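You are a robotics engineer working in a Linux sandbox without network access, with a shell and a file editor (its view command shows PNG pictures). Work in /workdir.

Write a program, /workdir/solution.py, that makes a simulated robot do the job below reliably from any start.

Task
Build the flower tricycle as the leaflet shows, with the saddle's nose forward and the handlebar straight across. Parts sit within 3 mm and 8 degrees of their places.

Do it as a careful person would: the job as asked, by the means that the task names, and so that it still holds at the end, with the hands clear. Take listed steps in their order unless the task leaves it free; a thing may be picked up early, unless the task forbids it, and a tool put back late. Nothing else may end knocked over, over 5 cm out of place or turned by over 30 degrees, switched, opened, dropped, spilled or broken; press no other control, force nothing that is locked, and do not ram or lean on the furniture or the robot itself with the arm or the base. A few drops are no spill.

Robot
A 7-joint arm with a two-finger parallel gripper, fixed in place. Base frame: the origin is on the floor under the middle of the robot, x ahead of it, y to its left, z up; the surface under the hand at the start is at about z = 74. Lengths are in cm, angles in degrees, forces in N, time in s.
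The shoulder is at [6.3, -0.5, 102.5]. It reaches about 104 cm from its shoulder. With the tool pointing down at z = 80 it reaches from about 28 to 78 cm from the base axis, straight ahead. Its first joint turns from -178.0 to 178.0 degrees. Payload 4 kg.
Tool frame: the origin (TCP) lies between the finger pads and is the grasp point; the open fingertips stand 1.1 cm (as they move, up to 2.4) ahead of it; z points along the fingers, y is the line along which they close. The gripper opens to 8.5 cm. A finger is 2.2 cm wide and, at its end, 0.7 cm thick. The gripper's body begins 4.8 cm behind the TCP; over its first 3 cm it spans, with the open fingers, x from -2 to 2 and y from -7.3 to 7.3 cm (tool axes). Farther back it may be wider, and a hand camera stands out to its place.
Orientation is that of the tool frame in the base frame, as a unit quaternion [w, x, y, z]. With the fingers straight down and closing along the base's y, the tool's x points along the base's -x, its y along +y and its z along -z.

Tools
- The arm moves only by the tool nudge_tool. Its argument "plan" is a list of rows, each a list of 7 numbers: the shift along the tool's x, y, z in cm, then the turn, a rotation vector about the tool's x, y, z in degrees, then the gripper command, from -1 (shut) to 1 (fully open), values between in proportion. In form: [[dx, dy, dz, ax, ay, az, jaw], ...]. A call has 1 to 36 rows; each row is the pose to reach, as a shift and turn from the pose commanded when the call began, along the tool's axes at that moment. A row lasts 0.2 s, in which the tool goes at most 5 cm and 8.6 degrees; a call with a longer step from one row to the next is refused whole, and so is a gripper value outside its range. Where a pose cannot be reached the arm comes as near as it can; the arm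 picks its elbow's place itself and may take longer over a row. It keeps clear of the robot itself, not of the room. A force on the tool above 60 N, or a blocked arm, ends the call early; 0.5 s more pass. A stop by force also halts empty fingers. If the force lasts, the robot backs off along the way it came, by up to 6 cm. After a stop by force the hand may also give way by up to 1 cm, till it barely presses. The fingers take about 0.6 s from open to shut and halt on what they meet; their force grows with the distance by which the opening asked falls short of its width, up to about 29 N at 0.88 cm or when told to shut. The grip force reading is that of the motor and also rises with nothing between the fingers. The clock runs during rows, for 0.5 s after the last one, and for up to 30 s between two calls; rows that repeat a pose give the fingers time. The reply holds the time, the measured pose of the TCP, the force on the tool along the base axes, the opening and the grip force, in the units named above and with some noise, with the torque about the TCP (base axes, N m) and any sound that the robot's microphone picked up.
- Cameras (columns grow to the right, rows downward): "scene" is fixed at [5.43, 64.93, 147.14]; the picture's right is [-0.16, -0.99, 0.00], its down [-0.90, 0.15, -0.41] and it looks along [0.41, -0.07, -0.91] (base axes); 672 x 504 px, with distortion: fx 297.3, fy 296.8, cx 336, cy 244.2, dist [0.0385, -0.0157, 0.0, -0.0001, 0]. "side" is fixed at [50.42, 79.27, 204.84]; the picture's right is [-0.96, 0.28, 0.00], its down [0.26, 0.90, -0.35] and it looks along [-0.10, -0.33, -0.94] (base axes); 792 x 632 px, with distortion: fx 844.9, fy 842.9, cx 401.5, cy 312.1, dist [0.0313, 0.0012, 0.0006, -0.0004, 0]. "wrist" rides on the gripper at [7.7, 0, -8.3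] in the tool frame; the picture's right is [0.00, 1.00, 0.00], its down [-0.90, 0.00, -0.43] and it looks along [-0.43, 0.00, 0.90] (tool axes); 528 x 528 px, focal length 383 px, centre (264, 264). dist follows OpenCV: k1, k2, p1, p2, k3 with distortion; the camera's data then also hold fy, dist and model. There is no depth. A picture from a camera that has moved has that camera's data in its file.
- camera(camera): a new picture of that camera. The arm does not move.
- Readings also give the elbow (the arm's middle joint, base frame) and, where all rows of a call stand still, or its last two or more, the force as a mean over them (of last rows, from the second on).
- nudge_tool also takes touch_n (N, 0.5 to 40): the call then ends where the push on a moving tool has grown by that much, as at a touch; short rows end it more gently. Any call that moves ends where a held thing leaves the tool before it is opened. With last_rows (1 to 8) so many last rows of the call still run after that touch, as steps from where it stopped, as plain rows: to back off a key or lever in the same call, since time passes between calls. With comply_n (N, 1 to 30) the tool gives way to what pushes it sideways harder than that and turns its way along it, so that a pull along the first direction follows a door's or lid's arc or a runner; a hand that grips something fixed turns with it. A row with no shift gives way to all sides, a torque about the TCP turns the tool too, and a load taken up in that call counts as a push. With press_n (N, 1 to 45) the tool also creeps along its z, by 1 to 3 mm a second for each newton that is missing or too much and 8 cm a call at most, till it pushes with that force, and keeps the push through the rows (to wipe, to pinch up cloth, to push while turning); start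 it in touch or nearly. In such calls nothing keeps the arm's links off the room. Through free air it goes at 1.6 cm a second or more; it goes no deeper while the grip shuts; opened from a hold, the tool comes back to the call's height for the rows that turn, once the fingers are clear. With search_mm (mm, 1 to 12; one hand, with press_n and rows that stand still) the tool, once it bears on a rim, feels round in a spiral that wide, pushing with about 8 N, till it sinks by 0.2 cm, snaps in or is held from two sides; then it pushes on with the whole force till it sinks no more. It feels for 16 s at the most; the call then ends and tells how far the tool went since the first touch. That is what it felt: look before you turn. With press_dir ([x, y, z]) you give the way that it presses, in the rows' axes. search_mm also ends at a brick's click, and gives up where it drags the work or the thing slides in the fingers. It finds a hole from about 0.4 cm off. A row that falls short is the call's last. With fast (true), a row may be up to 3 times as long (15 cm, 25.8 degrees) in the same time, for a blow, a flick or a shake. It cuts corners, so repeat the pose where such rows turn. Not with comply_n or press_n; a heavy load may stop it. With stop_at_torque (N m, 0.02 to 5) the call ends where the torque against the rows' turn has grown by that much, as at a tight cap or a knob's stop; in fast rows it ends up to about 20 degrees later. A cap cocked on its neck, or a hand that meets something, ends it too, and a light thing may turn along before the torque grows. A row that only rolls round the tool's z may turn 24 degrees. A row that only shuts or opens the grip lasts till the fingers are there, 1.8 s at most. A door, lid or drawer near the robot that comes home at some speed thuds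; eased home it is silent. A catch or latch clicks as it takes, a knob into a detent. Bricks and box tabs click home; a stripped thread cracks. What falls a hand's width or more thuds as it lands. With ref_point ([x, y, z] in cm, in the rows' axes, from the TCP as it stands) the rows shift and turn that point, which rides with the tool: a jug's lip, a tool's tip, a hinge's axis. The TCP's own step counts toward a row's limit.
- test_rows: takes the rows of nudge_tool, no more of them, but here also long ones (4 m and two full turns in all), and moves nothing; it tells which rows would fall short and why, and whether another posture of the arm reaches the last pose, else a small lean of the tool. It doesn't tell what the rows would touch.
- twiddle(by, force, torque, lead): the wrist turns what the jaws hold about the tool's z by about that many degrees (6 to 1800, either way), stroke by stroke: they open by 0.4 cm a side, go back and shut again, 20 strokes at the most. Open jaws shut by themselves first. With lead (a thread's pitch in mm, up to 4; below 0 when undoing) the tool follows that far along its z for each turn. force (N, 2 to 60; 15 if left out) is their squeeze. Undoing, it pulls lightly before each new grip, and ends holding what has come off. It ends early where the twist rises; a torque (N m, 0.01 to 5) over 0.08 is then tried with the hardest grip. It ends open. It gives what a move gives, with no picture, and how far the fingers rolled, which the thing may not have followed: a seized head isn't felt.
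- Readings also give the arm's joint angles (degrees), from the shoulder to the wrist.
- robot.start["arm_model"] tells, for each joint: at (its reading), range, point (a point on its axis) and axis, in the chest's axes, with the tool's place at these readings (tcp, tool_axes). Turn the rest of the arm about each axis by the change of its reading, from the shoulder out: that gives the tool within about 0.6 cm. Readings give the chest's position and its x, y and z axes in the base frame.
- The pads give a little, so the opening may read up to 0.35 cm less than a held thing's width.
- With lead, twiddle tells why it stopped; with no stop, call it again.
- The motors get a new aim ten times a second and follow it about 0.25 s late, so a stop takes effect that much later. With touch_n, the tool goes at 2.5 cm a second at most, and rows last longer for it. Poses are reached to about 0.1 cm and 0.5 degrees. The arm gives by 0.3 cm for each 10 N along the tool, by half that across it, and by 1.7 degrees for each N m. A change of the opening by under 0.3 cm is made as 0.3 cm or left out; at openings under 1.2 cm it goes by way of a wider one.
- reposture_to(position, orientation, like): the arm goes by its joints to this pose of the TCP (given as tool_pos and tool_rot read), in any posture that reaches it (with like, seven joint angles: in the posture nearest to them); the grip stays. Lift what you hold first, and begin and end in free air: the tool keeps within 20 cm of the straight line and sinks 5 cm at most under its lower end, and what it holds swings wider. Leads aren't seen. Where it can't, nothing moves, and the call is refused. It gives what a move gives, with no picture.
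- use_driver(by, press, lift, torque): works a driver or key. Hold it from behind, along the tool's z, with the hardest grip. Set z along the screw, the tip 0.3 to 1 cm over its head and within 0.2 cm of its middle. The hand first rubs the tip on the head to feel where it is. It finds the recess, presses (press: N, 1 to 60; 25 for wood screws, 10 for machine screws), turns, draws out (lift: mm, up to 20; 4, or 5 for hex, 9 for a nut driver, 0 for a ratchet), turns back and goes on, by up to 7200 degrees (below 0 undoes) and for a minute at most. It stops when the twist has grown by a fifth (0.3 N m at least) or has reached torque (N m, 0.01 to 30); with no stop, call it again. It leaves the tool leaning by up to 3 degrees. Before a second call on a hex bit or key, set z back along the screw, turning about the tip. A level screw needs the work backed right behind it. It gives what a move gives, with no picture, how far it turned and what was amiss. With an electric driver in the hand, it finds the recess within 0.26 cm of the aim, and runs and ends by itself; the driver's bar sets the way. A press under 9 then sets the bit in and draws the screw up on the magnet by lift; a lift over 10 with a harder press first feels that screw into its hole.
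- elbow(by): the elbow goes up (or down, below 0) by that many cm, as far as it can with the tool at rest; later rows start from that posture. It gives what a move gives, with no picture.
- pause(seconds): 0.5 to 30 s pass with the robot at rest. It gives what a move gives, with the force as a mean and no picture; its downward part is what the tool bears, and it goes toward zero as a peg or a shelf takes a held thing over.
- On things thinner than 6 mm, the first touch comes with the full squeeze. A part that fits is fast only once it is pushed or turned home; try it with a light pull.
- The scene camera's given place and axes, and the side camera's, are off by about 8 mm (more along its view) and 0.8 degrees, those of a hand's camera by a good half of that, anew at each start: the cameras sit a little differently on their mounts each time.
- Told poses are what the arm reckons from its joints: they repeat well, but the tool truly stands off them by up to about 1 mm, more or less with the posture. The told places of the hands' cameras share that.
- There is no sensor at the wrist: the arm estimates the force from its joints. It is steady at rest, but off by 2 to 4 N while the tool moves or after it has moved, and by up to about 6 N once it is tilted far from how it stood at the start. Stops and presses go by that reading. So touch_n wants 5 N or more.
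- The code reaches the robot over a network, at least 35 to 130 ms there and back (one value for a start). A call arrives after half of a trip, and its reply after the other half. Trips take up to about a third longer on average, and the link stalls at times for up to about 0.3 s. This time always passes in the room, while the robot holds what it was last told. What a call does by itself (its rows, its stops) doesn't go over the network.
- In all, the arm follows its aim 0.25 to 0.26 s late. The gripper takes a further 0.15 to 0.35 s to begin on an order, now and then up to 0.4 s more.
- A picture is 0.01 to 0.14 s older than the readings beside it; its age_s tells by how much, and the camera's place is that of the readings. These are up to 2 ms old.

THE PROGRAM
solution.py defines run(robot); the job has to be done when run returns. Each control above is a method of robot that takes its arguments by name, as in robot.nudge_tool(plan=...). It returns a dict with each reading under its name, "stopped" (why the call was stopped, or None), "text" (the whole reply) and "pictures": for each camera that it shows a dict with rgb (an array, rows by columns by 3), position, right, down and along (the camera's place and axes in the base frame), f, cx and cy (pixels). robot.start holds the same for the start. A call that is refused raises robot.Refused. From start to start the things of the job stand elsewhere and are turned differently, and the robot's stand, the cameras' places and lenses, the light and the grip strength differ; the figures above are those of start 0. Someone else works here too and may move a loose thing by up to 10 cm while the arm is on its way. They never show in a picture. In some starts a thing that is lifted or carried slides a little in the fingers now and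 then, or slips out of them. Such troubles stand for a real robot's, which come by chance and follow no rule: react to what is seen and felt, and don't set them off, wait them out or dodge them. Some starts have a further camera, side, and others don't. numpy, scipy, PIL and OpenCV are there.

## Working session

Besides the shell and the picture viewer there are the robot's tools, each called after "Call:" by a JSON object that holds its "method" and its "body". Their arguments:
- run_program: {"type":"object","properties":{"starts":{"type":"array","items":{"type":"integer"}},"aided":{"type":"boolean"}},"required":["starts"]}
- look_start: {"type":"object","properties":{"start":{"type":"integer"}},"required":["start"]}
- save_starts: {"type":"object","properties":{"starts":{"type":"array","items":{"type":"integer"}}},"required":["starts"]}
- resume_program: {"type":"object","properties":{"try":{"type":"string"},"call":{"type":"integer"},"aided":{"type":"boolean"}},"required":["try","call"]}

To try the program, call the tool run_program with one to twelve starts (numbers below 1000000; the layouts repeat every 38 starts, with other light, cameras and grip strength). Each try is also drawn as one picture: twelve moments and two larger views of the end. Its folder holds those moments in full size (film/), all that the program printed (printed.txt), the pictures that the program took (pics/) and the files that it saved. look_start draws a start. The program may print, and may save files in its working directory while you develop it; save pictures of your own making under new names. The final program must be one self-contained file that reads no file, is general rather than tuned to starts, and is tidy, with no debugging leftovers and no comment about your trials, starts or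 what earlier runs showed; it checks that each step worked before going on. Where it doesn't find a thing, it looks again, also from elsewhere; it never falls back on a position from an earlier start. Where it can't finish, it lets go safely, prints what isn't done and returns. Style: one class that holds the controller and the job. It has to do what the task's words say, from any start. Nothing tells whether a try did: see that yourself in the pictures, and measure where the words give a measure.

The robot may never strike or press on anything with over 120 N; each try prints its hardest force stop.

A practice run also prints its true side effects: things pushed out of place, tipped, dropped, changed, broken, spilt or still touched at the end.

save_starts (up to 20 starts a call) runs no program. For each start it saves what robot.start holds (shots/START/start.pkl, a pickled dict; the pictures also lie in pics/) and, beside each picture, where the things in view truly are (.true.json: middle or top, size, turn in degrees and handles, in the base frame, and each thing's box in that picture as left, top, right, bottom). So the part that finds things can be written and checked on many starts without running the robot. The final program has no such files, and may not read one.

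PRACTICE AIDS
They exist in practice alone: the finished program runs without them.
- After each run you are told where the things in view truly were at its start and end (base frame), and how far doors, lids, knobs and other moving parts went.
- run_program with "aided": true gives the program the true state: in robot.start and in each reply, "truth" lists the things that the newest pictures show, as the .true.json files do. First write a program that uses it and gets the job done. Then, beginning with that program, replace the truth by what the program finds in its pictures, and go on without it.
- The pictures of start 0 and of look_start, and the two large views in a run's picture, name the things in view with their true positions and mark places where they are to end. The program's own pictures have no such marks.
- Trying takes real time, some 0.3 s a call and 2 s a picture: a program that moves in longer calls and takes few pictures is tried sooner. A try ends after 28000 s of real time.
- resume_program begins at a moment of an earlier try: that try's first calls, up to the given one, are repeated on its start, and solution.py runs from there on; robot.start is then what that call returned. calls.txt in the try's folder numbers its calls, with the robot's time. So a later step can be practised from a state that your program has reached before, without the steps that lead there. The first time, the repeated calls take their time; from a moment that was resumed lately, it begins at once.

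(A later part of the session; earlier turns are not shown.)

Call:
{"method": "run_program", "body": {"starts": [304,308,312,316,320,322,324,326,328,330,334,340], "aided": false}}

```text
start 304: the program ran to its end; ended at 909 s after 477 calls; force stops 0; side effects: none; picture: runs/041_start304/film.png
truly, at the start (base frame, cm): tricycle frame middle [27.9, 41.2, 80.5], turned 65.0 degrees; coiled paper wheel middle [5.3, 50.6, 79.1], turned -52.0 degrees; coiled paper wheel middle [10.4, 54.6, 79.1], turned -52.0 degrees; coiled paper wheel middle [15.3, 58.9, 79.1], turned -52.0 degrees; red linchpin middle [41.6, 37.9, 74.8], turned -36.0 degrees; orange paper rose middle [57.2, 43.4, 76.2], turned 45.0 degrees; red linchpin middle [70.8, 20.3, 74.8], turned 166.0 degrees; orange paper rose middle [59.4, 8.6, 76.2], turned -167.0 degrees; black saddle middle [47.8, 14.7, 76.3], turned -77.0 degrees; gold handlebar middle [64.6, 26.0, 77.5], turned -45.0 degrees; blue-headed axle middle [37.4, 20.5, 76.1], turned -67.0 degrees; woven flower holder middle [52.8, 12.7, 75.7], turned 137.0 degrees; wheel stand middle [10.3, 54.8, 75.0], turned -52.0 degrees; axle rest middle [36.9, 20.3, 75.1], turned -67.0 degrees; leaflet middle [42.1, 71.8, 87.3], turned -38.0 degrees
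truly, at the end (base frame, cm): tricycle frame middle [27.9, 41.3, 80.5], turned 66.0 degrees; coiled paper wheel middle [31.4, 49.2, 79.9], turned -114.0 degrees; coiled paper wheel middle [29.2, 31.0, 80.1], turned -115.0 degrees; coiled paper wheel middle [19.3, 35.5, 80.1], turned -114.0 degrees; red linchpin middle [31.2, 30.2, 80.9], turned 42.0 degrees; orange paper rose middle [22.5, 34.1, 85.5], turned -174.0 degrees; red linchpin middle [17.4, 36.5, 80.9], turned -81.0 degrees; orange paper rose middle [26.1, 32.4, 85.5], turned -172.0 degrees; black saddle middle [27.2, 39.5, 84.7], turned 65.0 degrees; gold handlebar middle [29.1, 43.8, 88.1], turned 66.0 degrees; blue-headed axle middle [32.4, 48.7, 79.9], turned 66.0 degrees; woven flower holder middle [24.3, 33.3, 83.6], turned 66.0 degrees; wheel stand middle [10.3, 54.8, 75.0], turned -52.0 degrees; axle rest middle [36.9, 20.4, 75.1], turned -66.0 degrees; leaflet middle [42.1, 71.8, 87.3], turned -38.0 degrees; pin block middle [56.9, 27.9, 75.2], turned -45.0 degrees
right rose: the rose lies otherwise than planned for
The tricycle is built.

start 308: the program ran to its end; ended at 848 s after 435 calls; force stops 0; side effects: none; picture: runs/041_start308/film.png
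truly, at the start (base frame, cm): tricycle frame middle [26.0, 33.4, 80.5], turned 140.0 degrees; coiled paper wheel middle [12.2, 50.6, 79.1], turned -26.0 degrees; coiled paper wheel middle [15.1, 56.4, 79.1], turned -26.0 degrees; coiled paper wheel middle [17.7, 62.4, 79.1], turned -26.0 degrees; red linchpin middle [41.1, 44.1, 74.8], turned -89.0 degrees; orange paper rose middle [66.0, 10.0, 76.2], turned -29.0 degrees; red linchpin middle [48.4, 15.7, 74.8], turned 168.0 degrees; orange paper rose middle [56.4, 3.7, 76.2], turned 129.0 degrees; black saddle middle [71.5, 20.3, 75.2], turned 18.0 degrees; gold handlebar middle [61.5, 22.2, 77.5], turned -45.0 degrees; blue-headed axle middle [36.1, 15.3, 76.1], turned -11.0 degrees; woven flower holder middle [43.2, 9.2, 75.7], turned 142.0 degrees; axle rest middle [36.0, 14.7, 75.1], turned -11.0 degrees; pin block middle [53.9, 24.2, 75.2], turned -45.0 degrees
truly, at the end (base frame, cm): tricycle frame middle [26.0, 33.5, 80.5], turned 141.0 degrees; coiled paper wheel middle [36.3, 32.1, 80.1], turned -39.0 degrees; coiled paper wheel middle [29.3, 23.7, 80.1], turned -39.0 degrees; coiled paper wheel middle [19.2, 39.0, 79.9], turned 141.0 degrees; red linchpin middle [27.9, 22.1, 80.9], turned -84.0 degrees; orange paper rose middle [34.0, 29.4, 85.5], turned -56.0 degrees; red linchpin middle [37.7, 33.7, 80.9], turned -69.0 degrees; orange paper rose middle [31.5, 26.4, 85.5], turned -173.0 degrees; black saddle middle [27.5, 32.3, 84.7], turned 141.0 degrees; gold handlebar middle [23.8, 35.3, 88.1], turned -39.0 degrees; blue-headed axle middle [19.9, 39.8, 79.9], turned 141.0 degrees; woven flower holder middle [32.8, 27.9, 83.6], turned 140.0 degrees; axle rest middle [36.0, 14.7, 75.1], turned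 -12.0 degrees; leaflet middle [48.4, 56.2, 87.3], turned -46.0 degrees; wheel stand middle [15.0, 56.5, 75.0], turned -26.0 degrees; pin block middle [53.9, 24.2, 75.2], turned -45.0 degrees
The tricycle is built.

start 312: the program ran to its end; ended at 713 s after 402 calls; force stops 0; side effects: none; picture: runs/041_start312/film.png
truly, at the start (base frame, cm): tricycle frame middle [34.1, 33.5, 80.5], turned -46.0 degrees; coiled paper wheel middle [16.9, 55.7, 79.1], turned -56.0 degrees; coiled paper wheel middle [22.3, 59.3, 79.1], turned -56.0 degrees; coiled paper wheel middle [27.5, 63.2, 79.1], turned -56.0 degrees; red linchpin middle [54.5, 39.1, 74.8], turned 163.0 degrees; orange paper rose middle [73.3, -0.5, 76.2], turned -146.0 degrees; red linchpin middle [40.2, 2.3, 74.8], turned -166.0 degrees; orange paper rose middle [51.2, 24.6, 76.2], turned 46.0 degrees; black saddle middle [34.3, 9.6, 75.2], turned -114.0 degrees; gold handlebar middle [69.8, 14.3, 77.5], turned -45.0 degrees; blue-headed axle middle [45.3, 14.9, 76.1], turned -27.0 degrees; woven flower holder middle [54.5, -2.9, 75.7], turned -7.0 degrees; wheel stand middle [22.2, 59.5, 75.0], turned -56.0 degrees
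truly, at the end (base frame, cm): tricycle frame middle [34.1, 33.5, 80.5], turned -46.0 degrees; coiled paper wheel middle [31.9, 43.6, 80.1], turned -45.0 degrees; coiled paper wheel middle [24.1, 36.0, 80.1], turned 134.0 degrees; coiled paper wheel middle [40.2, 27.3, 79.9], turned -46.0 degrees; red linchpin middle [22.5, 34.6, 80.9], turned -150.0 degrees; orange paper rose middle [26.5, 38.5, 85.5], turned -174.0 degrees; red linchpin middle [33.3, 45.2, 80.9], turned -164.0 degrees; orange paper rose middle [29.4, 41.2, 85.5], turned 16.0 degrees; black saddle middle [32.8, 34.8, 84.7], turned -47.0 degrees; gold handlebar middle [36.0, 31.5, 88.1], turned -46.0 degrees; blue-headed axle middle [39.5, 26.6, 79.9], turned -46.0 degrees; woven flower holder middle [28.0, 39.8, 83.6], turned -46.0 degrees; wheel stand middle [22.2, 59.5, 75.0], turned -56.0 degrees; leaflet middle [59.9, 53.8, 87.3], turned -47.0 degrees; axle rest middle [45.1, 14.4, 75.1], turned -27.0 degrees
The tricycle is built.

start 316: the program ran to its end; ended at 756 s after 416 calls; force stops 0; side effects: none; picture: runs/041_start316/film.png
truly, at the start (base frame, cm): tricycle frame middle [46.3, 1.4, 80.5], turned 1.0 degrees; coiled paper wheel middle [28.4, 20.6, 79.1], turned -76.0 degrees; coiled paper wheel middle [34.7, 22.1, 79.1], turned -76.0 degrees; coiled paper wheel middle [41.0, 23.9, 79.1], turned -76.0 degrees; red linchpin middle [37.6, -36.0, 74.8], turned 64.0 degrees; orange paper rose middle [67.1, -31.8, 76.2], turned 131.0 degrees; red linchpin middle [47.7, -17.4, 74.8], turned -92.0 degrees; orange paper rose middle [40.5, -46.8, 76.2], turned -69.0 degrees; black saddle middle [55.4, -8.9, 75.2], turned 103.0 degrees; gold handlebar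 middle [54.0, -42.3, 77.5], turned -90.0 degrees; blue-headed axle middle [35.3, -21.0, 76.1], turned -68.0 degrees; woven flower holder middle [32.1, -47.7, 75.7], turned 114.0 degrees; axle rest middle [34.8, -21.2, 75.1], turned -68.0 degrees; pin block middle [50.0, -35.5, 75.2], turned -90.0 degrees
truly, at the end (base frame, cm): tricycle frame middle [46.3, 1.4, 80.5], turned 1.0 degrees; coiled paper wheel middle [55.0, 1.6, 79.9], turned 1.0 degrees; coiled paper wheel middle [37.6, -4.2, 80.1], turned 1.0 degrees; coiled paper wheel middle [37.4, 6.7, 80.1], turned 1.0 degrees; red linchpin middle [37.5, 8.9, 80.9], turned -14.0 degrees; orange paper rose middle [37.5, -0.7, 85.5], turned 106.0 degrees; red linchpin middle [37.7, -6.3, 80.9], turned 166.0 degrees; orange paper rose middle [37.6, 3.2, 85.5], turned -68.0 degrees; black saddle middle [44.4, 1.3, 84.7], turned 0.0 degrees; gold handlebar middle [49.1, 1.4, 88.1], turned 1.0 degrees; blue-headed axle middle [55.0, 0.4, 79.9], turned 1.0 degrees; woven flower holder middle [37.5, 1.3, 83.6], turned -180.0 degrees; wheel stand middle [34.7, 22.2, 75.0], turned -76.0 degrees; leaflet middle [77.4, 5.3, 87.3], turned -100.0 degrees; axle rest middle [34.8, -21.2, 75.1], turned -68.0 degrees
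The tricycle is built.

start 320: the program ran to its end; ended at 754 s after 411 calls; force stops 0; side effects: none; picture: runs/041_start320/film.png
truly, at the start (base frame, cm): tricycle frame middle [37.5, 35.1, 80.5], turned -157.0 degrees; coiled paper wheel middle [13.7, 53.3, 79.1], turned -75.0 degrees; coiled paper wheel middle [20.0, 55.0, 79.1], turned -75.0 degrees; coiled paper wheel middle [26.2, 56.9, 79.1], turned -75.0 degrees; red linchpin middle [64.2, 28.6, 76.7], turned 70.0 degrees; orange paper rose middle [58.8, 30.7, 76.2], turned 91.0 degrees; red linchpin middle [83.4, 12.5, 74.8], turned 169.0 degrees; orange paper rose middle [59.3, 5.3, 76.2], turned -10.0 degrees; black saddle middle [77.0, 6.7, 75.2], turned 43.0 degrees; gold handlebar middle [75.2, 15.4, 77.5], turned -45.0 degrees; blue-headed axle middle [45.4, 14.0, 76.1], turned -20.0 degrees; woven flower holder middle [77.8, 30.4, 75.7], turned -92.0 degrees; axle rest middle [45.2, 13.5, 75.1], turned -20.0 degrees; pin block middle [67.5, 17.3, 75.2], turned -45.0 degrees; leaflet middle [57.5, 60.8, 87.3], turned -47.0 degrees
truly, at the end (base frame, cm): tricycle frame middle [37.5, 35.2, 80.5], turned -157.0 degrees; coiled paper wheel middle [29.5, 31.6, 79.9], turned -157.0 degrees; coiled paper wheel middle [43.4, 43.6, 80.1], turned -157.0 degrees; coiled paper wheel middle [47.8, 33.6, 80.1], turned -157.0 degrees; red linchpin middle [48.7, 31.7, 80.9], turned 31.0 degrees; orange paper rose middle [46.4, 36.9, 85.5], turned 143.0 degrees; red linchpin middle [42.5, 45.6, 80.9], turned -126.0 degrees; orange paper rose middle [44.8, 40.4, 85.5], turned 23.0 degrees; black saddle middle [39.3, 35.9, 84.7], turned -158.0 degrees; gold handlebar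 middle [34.9, 34.0, 88.1], turned 23.0 degrees; blue-headed axle middle [29.1, 32.7, 79.9], turned -157.0 degrees; woven flower holder middle [45.6, 38.6, 83.6], turned 24.0 degrees; leaflet middle [57.5, 60.8, 87.3], turned -47.0 degrees; wheel stand middle [20.0, 55.1, 75.0], turned -75.0 degrees; axle rest middle [45.2, 13.5, 75.1], turned -20.0 degrees
handlebar: the handlebar did not go in
The tricycle is built.

start 322: the program ran to its end; ended at 697 s after 386 calls; force stops 0; side effects: none; picture: runs/041_start322/film.png
truly, at the start (base frame, cm): tricycle frame middle [41.8, 9.9, 80.5], turned 35.0 degrees; coiled paper wheel middle [40.2, 42.0, 79.1], turned -120.0 degrees; coiled paper wheel middle [45.9, 38.7, 79.1], turned -120.0 degrees; coiled paper wheel middle [51.6, 35.7, 79.1], turned -120.0 degrees; red linchpin middle [40.4, -15.3, 74.8], turned 151.0 degrees; orange paper rose middle [63.1, -29.0, 76.2], turned -51.0 degrees; red linchpin middle [61.5, 2.3, 74.8], turned -163.0 degrees; orange paper rose middle [53.7, -33.7, 76.2], turned -99.0 degrees; black saddle middle [46.0, -26.6, 76.3], turned -65.0 degrees; gold handlebar middle [54.0, -27.3, 77.5], turned -90.0 degrees; blue-headed axle middle [31.3, -14.0, 76.1], turned -73.0 degrees; woven flower holder middle [33.0, -29.8, 75.7], turned 19.0 degrees; pin block middle [50.0, -20.5, 75.2], turned -90.0 degrees; axle rest middle [30.7, -14.2, 75.1], turned -73.0 degrees
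truly, at the end (base frame, cm): tricycle frame middle [41.8, 9.9, 80.5], turned 35.0 degrees; coiled paper wheel middle [48.9, 14.9, 79.9], turned -145.0 degrees; coiled paper wheel middle [31.5, 9.3, 80.1], turned -145.0 degrees; coiled paper wheel middle [37.7, 0.4, 80.1], turned 35.0 degrees; red linchpin middle [38.9, -1.4, 80.9], turned 138.0 degrees; orange paper rose middle [35.7, 3.2, 85.5], turned 20.0 degrees; red linchpin middle [30.2, 11.0, 80.9], turned 169.0 degrees; orange paper rose middle [33.5, 6.4, 85.5], turned -49.0 degrees; black saddle middle [40.3, 8.8, 84.7], turned 35.0 degrees; gold handlebar middle [44.1, 11.5, 88.1], turned 35.0 degrees; blue-headed axle middle [49.5, 14.1, 79.9], turned 35.0 degrees; woven flower holder middle [34.6, 4.8, 83.6], turned 36.0 degrees; axle rest middle [30.7, -14.2, 75.1], turned -73.0 degrees; wheel stand middle [45.9, 38.9, 75.0], turned -120.0 degrees; leaflet middle [75.8, 1.5, 87.3], turned -93.0 degrees; pin block middle [50.0, -20.5, 75.2], turned -90.0 degrees
The tricycle is built.

start 324: the program ran to its end; ended at 708 s after 401 calls; force stops 0; side effects: none; picture: runs/041_start324/film.png
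truly, at the start (base frame, cm): tricycle frame middle [33.9, 41.3, 80.5], turned -40.0 degrees; coiled paper wheel middle [9.9, 56.0, 79.1], turned -70.0 degrees; coiled paper wheel middle [16.0, 58.2, 79.1], turned -70.0 degrees; coiled paper wheel middle [22.0, 60.7, 79.1], turned -70.0 degrees; red linchpin middle [36.1, 13.1, 74.8], turned 96.0 degrees; orange paper rose middle [48.9, 28.8, 76.2], turned -60.0 degrees; red linchpin middle [45.0, 13.3, 74.8], turned 114.0 degrees; orange paper rose middle [47.0, 50.7, 76.2], turned -41.0 degrees; black saddle middle [61.7, 33.9, 75.2], turned -58.0 degrees; gold handlebar middle [70.6, 18.3, 77.5], turned -49.0 degrees; blue-headed axle middle [42.4, 21.2, 76.1], turned -35.0 degrees; woven flower holder middle [54.3, 9.6, 75.7], turned -101.0 degrees; axle rest middle [42.1, 20.7, 75.1], turned -35.0 degrees; wheel stand middle [15.9, 58.4, 75.0], turned -70.0 degrees; pin block middle [63.1, 20.8, 75.2], turned -49.0 degrees
truly, at the end (base frame, cm): tricycle frame middle [33.9, 41.3, 80.5], turned -40.0 degrees; coiled paper wheel middle [40.6, 35.7, 79.9], turned 140.0 degrees; coiled paper wheel middle [23.7, 42.9, 80.1], turned -41.0 degrees; coiled paper wheel middle [30.7, 51.2, 80.1], turned -40.0 degrees; red linchpin middle [22.3, 41.2, 80.9], turned -104.0 degrees; orange paper rose middle [25.9, 45.5, 85.5], turned -22.0 degrees; red linchpin middle [32.2, 52.7, 80.9], turned -102.0 degrees; orange paper rose middle [28.5, 48.5, 85.5], turned 19.0 degrees; black saddle middle [32.4, 42.5, 84.7], turned -42.0 degrees; gold handlebar middle [36.0, 39.5, 88.1], turned -40.0 degrees; blue-headed axle middle [39.9, 34.9, 79.9], turned -40.0 degrees; woven flower holder middle [27.2, 47.0, 83.6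], turned -41.0 degrees; wheel stand middle [15.9, 58.3, 75.0], turned -70.0 degrees; axle rest middle [42.1, 20.7, 75.1], turned -35.0 degrees; leaflet middle [61.7, 62.8, 87.3], turned -41.0 degrees
The tricycle is built.

start 326: the program ran to its end; ended at 780 s after 431 calls; force stops 0; side effects: none; picture: runs/041_start326/film.png
truly, at the start (base frame, cm): tricycle frame middle [34.9, 35.8, 80.5], turned -15.0 degrees; coiled paper wheel middle [16.8, 53.7, 79.1], turned -56.0 degrees; coiled paper wheel middle [22.2, 57.3, 79.1], turned -56.0 degrees; coiled paper wheel middle [27.5, 61.2, 79.1], turned -56.0 degrees; red linchpin middle [49.4, 4.1, 74.8], turned -151.0 degrees; orange paper rose middle [47.9, 54.2, 76.2], turned 29.0 degrees; red linchpin middle [59.1, 43.7, 74.8], turned 166.0 degrees; orange paper rose middle [56.8, -2.5, 76.2], turned -86.0 degrees; black saddle middle [83.2, 15.0, 75.2], turned -4.0 degrees; gold handlebar middle [71.6, 18.9, 77.5], turned -45.0 degrees; blue-headed axle middle [49.1, 16.6, 76.1], turned -67.0 degrees; woven flower holder middle [59.1, 6.8, 75.7], turned -55.0 degrees; wheel stand middle [22.2, 57.5, 75.0], turned -56.0 degrees; leaflet middle [57.5, 64.4, 87.3], turned -43.0 degrees; axle rest middle [48.6, 16.4, 75.1], turned -67.0 degrees
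truly, at the end (base frame, cm): tricycle frame middle [34.9, 35.8, 80.5], turned -14.0 degrees; coiled paper wheel middle [27.7, 43.3, 80.1], turned -14.0 degrees; coiled paper wheel middle [25.0, 32.7, 80.1], turned 166.0 degrees; coiled paper wheel middle [43.3, 33.7, 79.9], turned 166.0 degrees; red linchpin middle [28.4, 45.4, 80.9], turned -91.0 degrees; orange paper rose middle [26.9, 39.8, 85.5], turned 169.0 degrees; red linchpin middle [24.6, 30.7, 80.9], turned -119.0 degrees; orange paper rose middle [25.9, 36.1, 85.5], turned -34.0 degrees; black saddle middle [33.1, 36.3, 84.7], turned -15.0 degrees; gold handlebar middle [37.6, 35.1, 88.1], turned -14.0 degrees; blue-headed axle middle [43.1, 32.7, 79.9], turned -14.0 degrees; woven flower holder middle [26.4, 38.0, 83.6], turned -15.0 degrees; wheel stand middle [22.1, 57.5, 75.0], turned -56.0 degrees; axle rest middle [48.6, 16.4, 75.1], turned -67.0 degrees; leaflet middle [57.5, 64.4, 87.3], turned -43.0 degrees
The tricycle is built.

start 328: the program ran to its end; ended at 851 s after 457 calls; force stops 0; side effects: none; picture: runs/041_start328/film.png
truly, at the start (base frame, cm): tricycle frame middle [39.8, 31.3, 80.5], turned 44.0 degrees; coiled paper wheel middle [18.1, 41.8, 79.1], turned -48.0 degrees; coiled paper wheel middle [22.9, 46.2, 79.1], turned -48.0 degrees; coiled paper wheel middle [27.4, 50.8, 79.1], turned -48.0 degrees; red linchpin middle [65.5, -4.1, 74.8], turned 80.0 degrees; orange paper rose middle [55.6, 29.1, 76.2], turned -42.0 degrees; red linchpin middle [79.3, 18.1, 74.8], turned 0.0 degrees; orange paper rose middle [73.7, 25.5, 76.2], turned -87.0 degrees; black saddle middle [74.1, 2.8, 75.2], turned 60.0 degrees; gold handlebar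 middle [69.2, 13.3, 77.5], turned -40.0 degrees; blue-headed axle middle [44.8, 11.2, 76.1], turned -46.0 degrees; woven flower holder middle [53.0, 1.4, 75.7], turned -3.0 degrees; axle rest middle [44.4, 10.8, 75.1], turned -46.0 degrees; pin block middle [61.4, 14.7, 75.2], turned -40.0 degrees; wheel stand middle [22.8, 46.3, 75.0], turned -48.0 degrees; leaflet middle [55.7, 61.5, 87.3], turned -35.0 degrees
truly, at the end (base frame, cm): tricycle frame middle [39.8, 31.3, 80.5], turned 44.0 degrees; coiled paper wheel middle [46.0, 37.4, 79.9], turned 44.0 degrees; coiled paper wheel middle [29.7, 29.1, 80.1], turned 44.0 degrees; coiled paper wheel middle [37.2, 21.3, 80.1], turned 44.0 degrees; red linchpin middle [28.1, 30.6, 80.9], turned -105.0 degrees; orange paper rose middle [32.1, 26.6, 85.5], turned -3.0 degrees; red linchpin middle [38.6, 19.7, 80.9], turned -106.0 degrees; orange paper rose middle [34.8, 23.7, 85.5], turned 101.0 degrees; black saddle middle [38.4, 29.9, 84.7], turned 43.0 degrees; gold handlebar middle [41.8, 33.2, 88.1], turned -136.0 degrees; blue-headed axle middle [46.8, 36.6, 79.9], turned 44.0 degrees; woven flower holder middle [33.5, 25.1, 83.6], turned -136.0 degrees; wheel stand middle [22.7, 46.3, 75.0], turned -48.0 degrees; axle rest middle [44.4, 10.8, 75.1], turned -46.0 degrees; leaflet middle [55.7, 61.5, 87.3], turned -35.0 degrees; pin block middle [61.4, 14.7, 75.2], turned -40.0 degrees
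saddle: the saddle did not go in
The tricycle is built.

start 330: the program ran to its end; ended at 947 s after 470 calls; force stops 0; side effects: none; picture: runs/041_start330/film.png
truly, at the start (base frame, cm): tricycle frame middle [37.8, 36.8, 80.5], turned -51.0 degrees; coiled paper wheel middle [16.5, 60.9, 79.1], turned -69.0 degrees; coiled paper wheel middle [22.6, 63.2, 79.1], turned -69.0 degrees; coiled paper wheel middle [28.5, 65.9, 79.1], turned -69.0 degrees; red linchpin middle [63.6, 13.0, 74.8], turned -146.0 degrees; orange paper rose middle [74.0, 35.1, 76.2], turned 11.0 degrees; red linchpin middle [52.1, 52.5, 74.8], turned -57.0 degrees; orange paper rose middle [52.9, 44.8, 76.2], turned -66.0 degrees; black saddle middle [59.1, 34.4, 76.1], turned 100.0 degrees; gold handlebar middle [74.4, 21.8, 77.5], turned -42.0 degrees; blue-headed axle middle [49.7, 15.1, 76.1], turned -14.0 degrees; woven flower holder middle [61.8, 3.9, 75.7], turned -144.0 degrees; axle rest middle [49.5, 14.6, 75.1], turned -14.0 degrees; pin block middle [66.7, 23.4, 75.2], turned -42.0 degrees
truly, at the end (base frame, cm): tricycle frame middle [37.8, 36.8, 80.5], turned -50.0 degrees; coiled paper wheel middle [28.0, 40.1, 80.1], turned -50.0 degrees; coiled paper wheel middle [36.4, 47.0, 80.1], turned -50.0 degrees; coiled paper wheel middle [43.4, 30.1, 79.9], turned -50.0 degrees; red linchpin middle [26.3, 38.8, 80.9], turned -155.0 degrees; orange paper rose middle [30.8, 42.3, 85.5], turned -140.0 degrees; red linchpin middle [38.1, 48.3, 80.9], turned -109.0 degrees; orange paper rose middle [33.7, 44.8, 85.5], turned -151.0 degrees; black saddle middle [36.6, 38.2, 84.7], turned -52.0 degrees; gold handlebar middle [39.6, 34.6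, 88.1], turned -51.0 degrees; blue-headed axle middle [42.6, 29.4, 79.9], turned -50.0 degrees; woven flower holder middle [32.2, 43.6, 83.6], turned 130.0 degrees; wheel stand middle [22.5, 63.4, 75.0], turned -69.0 degrees; axle rest middle [50.4, 13.7, 75.1], turned -20.0 degrees; leaflet middle [63.5, 69.3, 87.3], turned -53.0 degrees
front wheel: the wheel left the fingers
The tricycle is built.

start 334: the program ran to its end; ended at 786 s after 433 calls; force stops 0; side effects: none; picture: runs/041_start334/film.png
truly, at the start (base frame, cm): tricycle frame middle [35.1, 44.7, 80.5], turned -136.0 degrees; coiled paper wheel middle [16.1, 61.9, 79.1], turned -76.0 degrees; coiled paper wheel middle [22.4, 63.4, 79.1], turned -76.0 degrees; coiled paper wheel middle [28.7, 65.3, 79.1], turned -76.0 degrees; red linchpin middle [69.7, 35.5, 74.8], turned -43.0 degrees; orange paper rose middle [54.9, 14.3, 75.2], turned 109.0 degrees; red linchpin middle [30.1, 22.5, 74.8], turned -78.0 degrees; orange paper rose middle [39.8, 9.2, 76.2], turned 109.0 degrees; black saddle middle [67.2, 45.4, 75.2], turned 94.0 degrees; gold handlebar middle [65.0, 22.7, 77.5], turned -52.0 degrees; blue-headed axle middle [43.3, 18.9, 76.1], turned -32.0 degrees; woven flower holder middle [55.0, 5.5, 75.7], turned -141.0 degrees; wheel stand middle [22.4, 63.6, 75.0], turned -76.0 degrees
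truly, at the end (base frame, cm): tricycle frame middle [35.1, 44.8, 80.5], turned -136.0 degrees; coiled paper wheel middle [28.9, 38.7, 79.9], turned -136.0 degrees; coiled paper wheel middle [45.2, 47.0, 80.1], turned -136.0 degrees; coiled paper wheel middle [37.6, 54.8, 80.1], turned -136.0 degrees; red linchpin middle [46.8, 45.6, 80.9], turned -151.0 degrees; orange paper rose middle [40.0, 52.4, 85.5], turned -135.0 degrees; red linchpin middle [36.2, 56.4, 80.9], turned 179.0 degrees; orange paper rose middle [42.7, 49.6, 85.5], turned -59.0 degrees; black saddle middle [36.5, 46.1, 84.7], turned -136.0 degrees; gold handlebar middle [33.1, 42.8, 88.1], turned 44.0 degrees; blue-headed axle middle [28.1, 39.5, 79.9], turned -136.0 degrees; woven flower holder middle [41.4, 50.9, 83.6], turned -136.0 degrees; wheel stand middle [22.4, 63.6, 75.0], turned -76.0 degrees; leaflet middle [56.2, 70.3, 87.3], turned -46.0 degrees; axle rest middle [43.0, 18.5, 75.1], turned -32.0 degrees; pin block middle [57.6, 25.5, 75.2], turned -52.0 degrees
saddle: the saddle lies otherwise than planned for
The tricycle is built.

start 340: the program ran to its end; ended at 912 s after 425 calls; force stops 0; side effects: none; picture: runs/041_start340/film.png
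truly, at the start (base frame, cm): tricycle frame middle [40.8, 37.2, 80.5], turned 136.0 degrees; coiled paper wheel middle [22.6, 54.7, 79.1], turned -58.0 degrees; coiled paper wheel middle [28.1, 58.2, 79.1], turned -58.0 degrees; coiled paper wheel middle [33.5, 61.8, 79.1], turned -58.0 degrees; red linchpin middle [33.8, 15.7, 74.8], turned 39.0 degrees; orange paper rose middle [61.5, 5.1, 76.2], turned -51.0 degrees; red linchpin middle [74.6, 21.9, 74.8], turned 64.0 degrees; orange paper rose middle [87.2, 29.6, 76.2], turned 67.0 degrees; black saddle middle [62.7, 31.4, 75.2], turned -141.0 degrees; gold handlebar middle [76.1, 14.1, 77.5], turned -47.0 degrees; blue-headed axle middle [51.0, 10.8, 76.1], turned -77.0 degrees; woven flower holder middle [59.2, -3.6, 75.7], turned -150.0 degrees; wheel stand middle [28.0, 58.3, 75.0], turned -58.0 degrees
truly, at the end (base frame, cm): tricycle frame middle [40.8, 37.2, 80.5], turned 136.0 degrees; coiled paper wheel middle [34.5, 43.2, 79.9], turned 136.0 degrees; coiled paper wheel middle [43.4, 27.2, 80.1], turned -44.0 degrees; coiled paper wheel middle [51.0, 35.1, 80.1], turned 136.0 degrees; red linchpin middle [42.0, 25.6, 80.9], turned 45.0 degrees; orange paper rose middle [45.9, 29.7, 85.5], turned -42.0 degrees; red linchpin middle [52.5, 36.6, 80.9], turned 37.0 degrees; orange paper rose middle [48.5, 32.5, 85.5], turned 107.0 degrees; black saddle middle [42.3, 35.9, 84.7], turned 136.0 degrees; gold handlebar middle [38.8, 39.2, 88.1], turned -44.0 degrees; blue-headed axle middle [35.3, 44.0, 79.9], turned 136.0 degrees; woven flower holder middle [47.2, 31.1, 83.6], turned 136.0 degrees; wheel stand middle [28.0, 58.3, 75.0], turned -58.0 degrees; leaflet middle [60.4, 64.3, 87.3], turned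 -50.0 degrees; axle rest middle [50.5, 10.7, 75.1], turned -77.0 degrees; pin block middle [68.6, 16.3, 75.2], turned -47.0 degrees
right linchpin: the pin lies otherwise than planned for
right linchpin: the pin lies otherwise than planned for
The tricycle is built.
```

```bash
cd /workdir; ls runs/041_start330 runs/041_start330/film; cat runs/041_start330/printed.txt; tail -3 runs/041_start330/calls.txt | cut -c1-200; grep -c . runs/041_start330/calls.txt; ls start0 start0/pics
```

```text
runs/041_start330:
calls.txt
film
film.png
pics
printed.txt
solution.py

runs/041_start330/film:
00_0s.png
01_99s.png
02_141s.png
03_210s.png
04_300s.png
05_406s.png
06_555s.png
07_644s.png
08_695s.png
09_786s.png
10_842s.png
11_947s.png
front wheel: the wheel left the fingers
The tricycle is built.
468 939.0 s camera
469 947.1 s reposture_to
470 947.2 s camera
470
start0:
pics

start0/pics:
000_scene.json
000_scene.png
000_side.json
000_side.png
000_wrist.json
000_wrist.png
```

View /workdir/runs/041_start330/film.png

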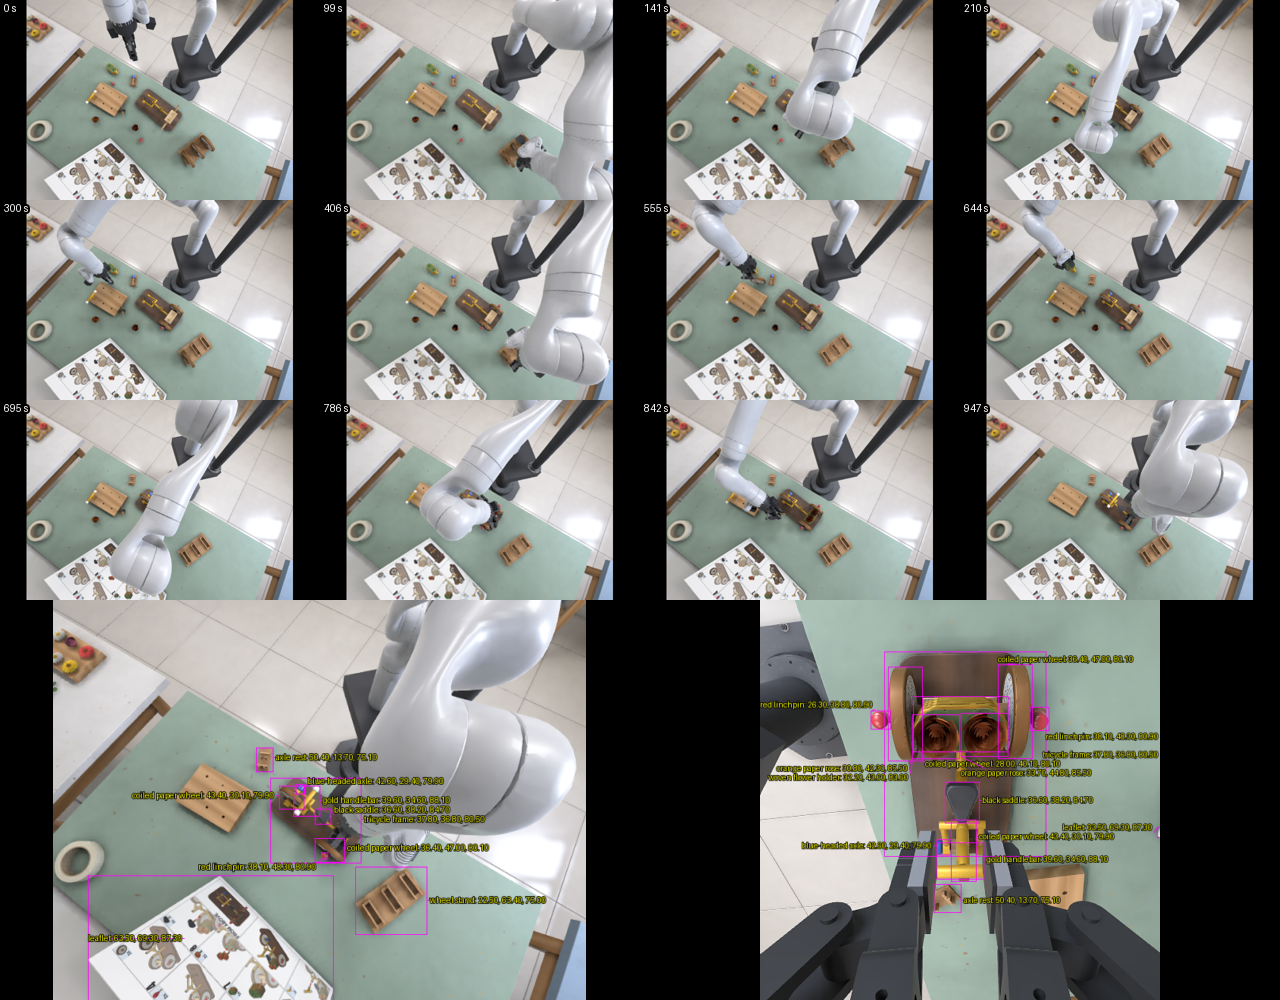

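```bash
cd /workdir && cmp solution.py dev/clean_041.txt && echo "same as tested build" && wc -l solution.py && python3 -m py_compile solution.py && echo compiles && grep -nE "open\(|pickle|truth|imwrite|np\.save|np\.load" solution.py | head; grep -nE "^(class|def|import|from) " solution.py; for d in runs/041_start*; do echo "== $d"; cat $d/printed.txt | head -20; done
```

```text
same as tested build
2329 solution.py
compiles
1637:    def in_the_open(self, part):
1677:        if body.is_part and len(views) > 1 and not (start is not None and self.in_the_open(thing)):
1731:                if (not part.lost and self.in_the_open(part)
2027:            if near and part.kind == 'pin' and 0.25 < np.linalg.norm(rolled) < 1.5 and self.in_the_open(part):
8:import contextlib
9:import functools
10:import itertools
11:import math
12:from types import SimpleNamespace
14:import cv2
15:import numpy as np
16:from scipy.optimize import least_squares
17:from scipy.spatial import ConvexHull, cKDTree
18:from scipy.spatial.transform import Rotation
23:def altered(record, **changes):
29:def unit(v):
34:def turn(vector):
39:def turn_of(matrix):
44:def pose(position=(0, 0, 0), rotation=None):
52:def inverse(T):
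56:def apply(T, points):
60:def shifted(T, by):
64:def axes_from(z, x_hint):
70:def heading(degrees):
74:def bearing(v):
78:def angle(a, b):
82:def gap(A, B):
88:def between(A, B, share):
94:def loft(rings, colour, drawn=True):
117:def circle(count):
122:def lathe(profile, colour, at=(0, 0, 0), axis=Z, count=20, drawn=True):
129:def rod(a, b, radius, colour, count=16):
134:def slab(outline, low, high, colour, drawn=True):
138:def box(xs, ys, zs, colour, drawn=True):
142:def rounded(half_x, half_y, radius, steps=6):
148:def hole(at, axis, radius, colour='hole', count=16):
157:def shape(pieces):
172:def squeezed(body, way, share):
180:def hidden(body, points, eye, skin=0.03):
197:def outline_of(body, eye, step):
217:def sample(image, pixels):
222:def inside(view, pixels, border=3):
231:def mast_room(shoulder, elbows, wrist):
238:def euler_zyz(M):
245:def arm_of(start):
256:def postures(arm, T, swivels):
279:def best_posture(arm, path):
302:def tool_at(arm, joints):
312:def tool_of(reading):
317:def fingertip(opening):
327:def hand_boxes(narrow, wide):
342:def corners_of(boxes):
349:def peg(length, radius, tip, colour, drawn=True):
353:def knob(low, high, radius, below, above, colour, **placing):
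366:def frame_pieces():
387:def saddle_pieces():
398:def wheel_pieces():
404:def holder_pieces():
411:def rack_pieces():
419:def rest_pieces():
427:def leaflet_pieces():
434:def finger_shape(opening):
442:def strip_shape(opening):
449:def surface_of(body, spacing):
474:def rest_pose(body, up, height=None, yaws=range(0, 360, 15), handy=False):
484:def leaning(way, degrees):
488:def flat_grip(middle, closing, width, across, sizes, cost=0.0, floors=()):
498:def rod_grips(middle, axis, width, half_length, cost=0.0, floors=()):
503:def describe_handling(kit):
555:def make_kit():
577:def make_slot(name, kind, place, axis, way, stroke):
583:def make_steps():
627:def tones_of(rgb):
633:def table_tones(rgb):
640:def clipped_misfit(whitened, matrix, clipped):
649:def colour_maps(rgb, table_tone, glare):
673:def camera_pose(picture):
678:def view_of(picture, table_tone, glare=False):
686:def undistorted(picture):
692:def pixels_of(view, points):
697:def ray_of(view, pixel):
701:def cover(view, things):
713:def unblocked(view, points, others, margin):
721:def skin_seen(body, T, view):
732:def colour_fits(view, points, colours):
744:def likeness(body, T, view, others=()):
752:def evidence(body, T, views, shifts):
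763:def bare_shares(view, things):
775:def ground_round(body, T, view, others):
786:def turned(body, T, vector):
792:def lattice(count, first=X, second=Y):
797:def climb(body, T, views, step, swing, plane=(X, Y)):
808:def patches_of(view, colours, free, scale):
817:def middles_of(pixels, count):
823:def on_level(view, pixel, height):
829:def match(body, floors, view, pixel, views, wide=2):
852:def match_tumbled(body, floor, pixel, views):
871:def edge_offsets(view, pixels, normals, colours, outer, reach):
894:def edge_rows(body, T, view, reach, others):
914:def difference(body, A, B):
919:def fit(body, guess, views, spread, reaches, others=(), focus=None, expected=None):
943:def best_agreeing(body, fits, view, others=()):
949:def find_strips(view, opening):
971:def levelled(body, T):
979:def hand_corners(width):
985:def height_of(tools, width):
990:def tilt_cost(tools, width, table):
997:def carrying_cost(start, tools):
1003:def blindness(grasp, length):
1008:def pinches_of(body, T):
1022:def grasps_of(body, T, table, pinches):
1050:def swept(boxes, by):
1055:def room_for(boxes, T, cloud):
1067:def crowding(cloud, placings, slack=0.0):
1079:def cells_of(points):
1084:def relief_of(cloud, table):
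1091:def points_in(boxes):
1096:def add_up(cost, more_costs, limit):
1103:def key_of(numbers):
1107:def nearest_alike(body, T, near):
1131:class Stuck(Exception):
1135:class Unavailable(Stuck):
1139:class TricycleBuilder:
2328:def run(robot):
== runs/041_start304
right rose: the rose lies otherwise than planned for
The tricycle is built.
== runs/041_start308
The tricycle is built.
== runs/041_start312
The tricycle is built.
== runs/041_start316
The tricycle is built.
== runs/041_start320
handlebar: the handlebar did not go in
The tricycle is built.
== runs/041_start322
The tricycle is built.
== runs/041_start324
The tricycle is built.
== runs/041_start326
The tricycle is built.
== runs/041_start328
saddle: the saddle did not go in
The tricycle is built.
== runs/041_start330
front wheel: the wheel left the fingers
The tricycle is built.
== runs/041_start334
saddle: the saddle lies otherwise than planned for
The tricycle is built.
== runs/041_start340
right linchpin: the pin lies otherwise than planned for
right linchpin: the pin lies otherwise than planned for
The tricycle is built.
```

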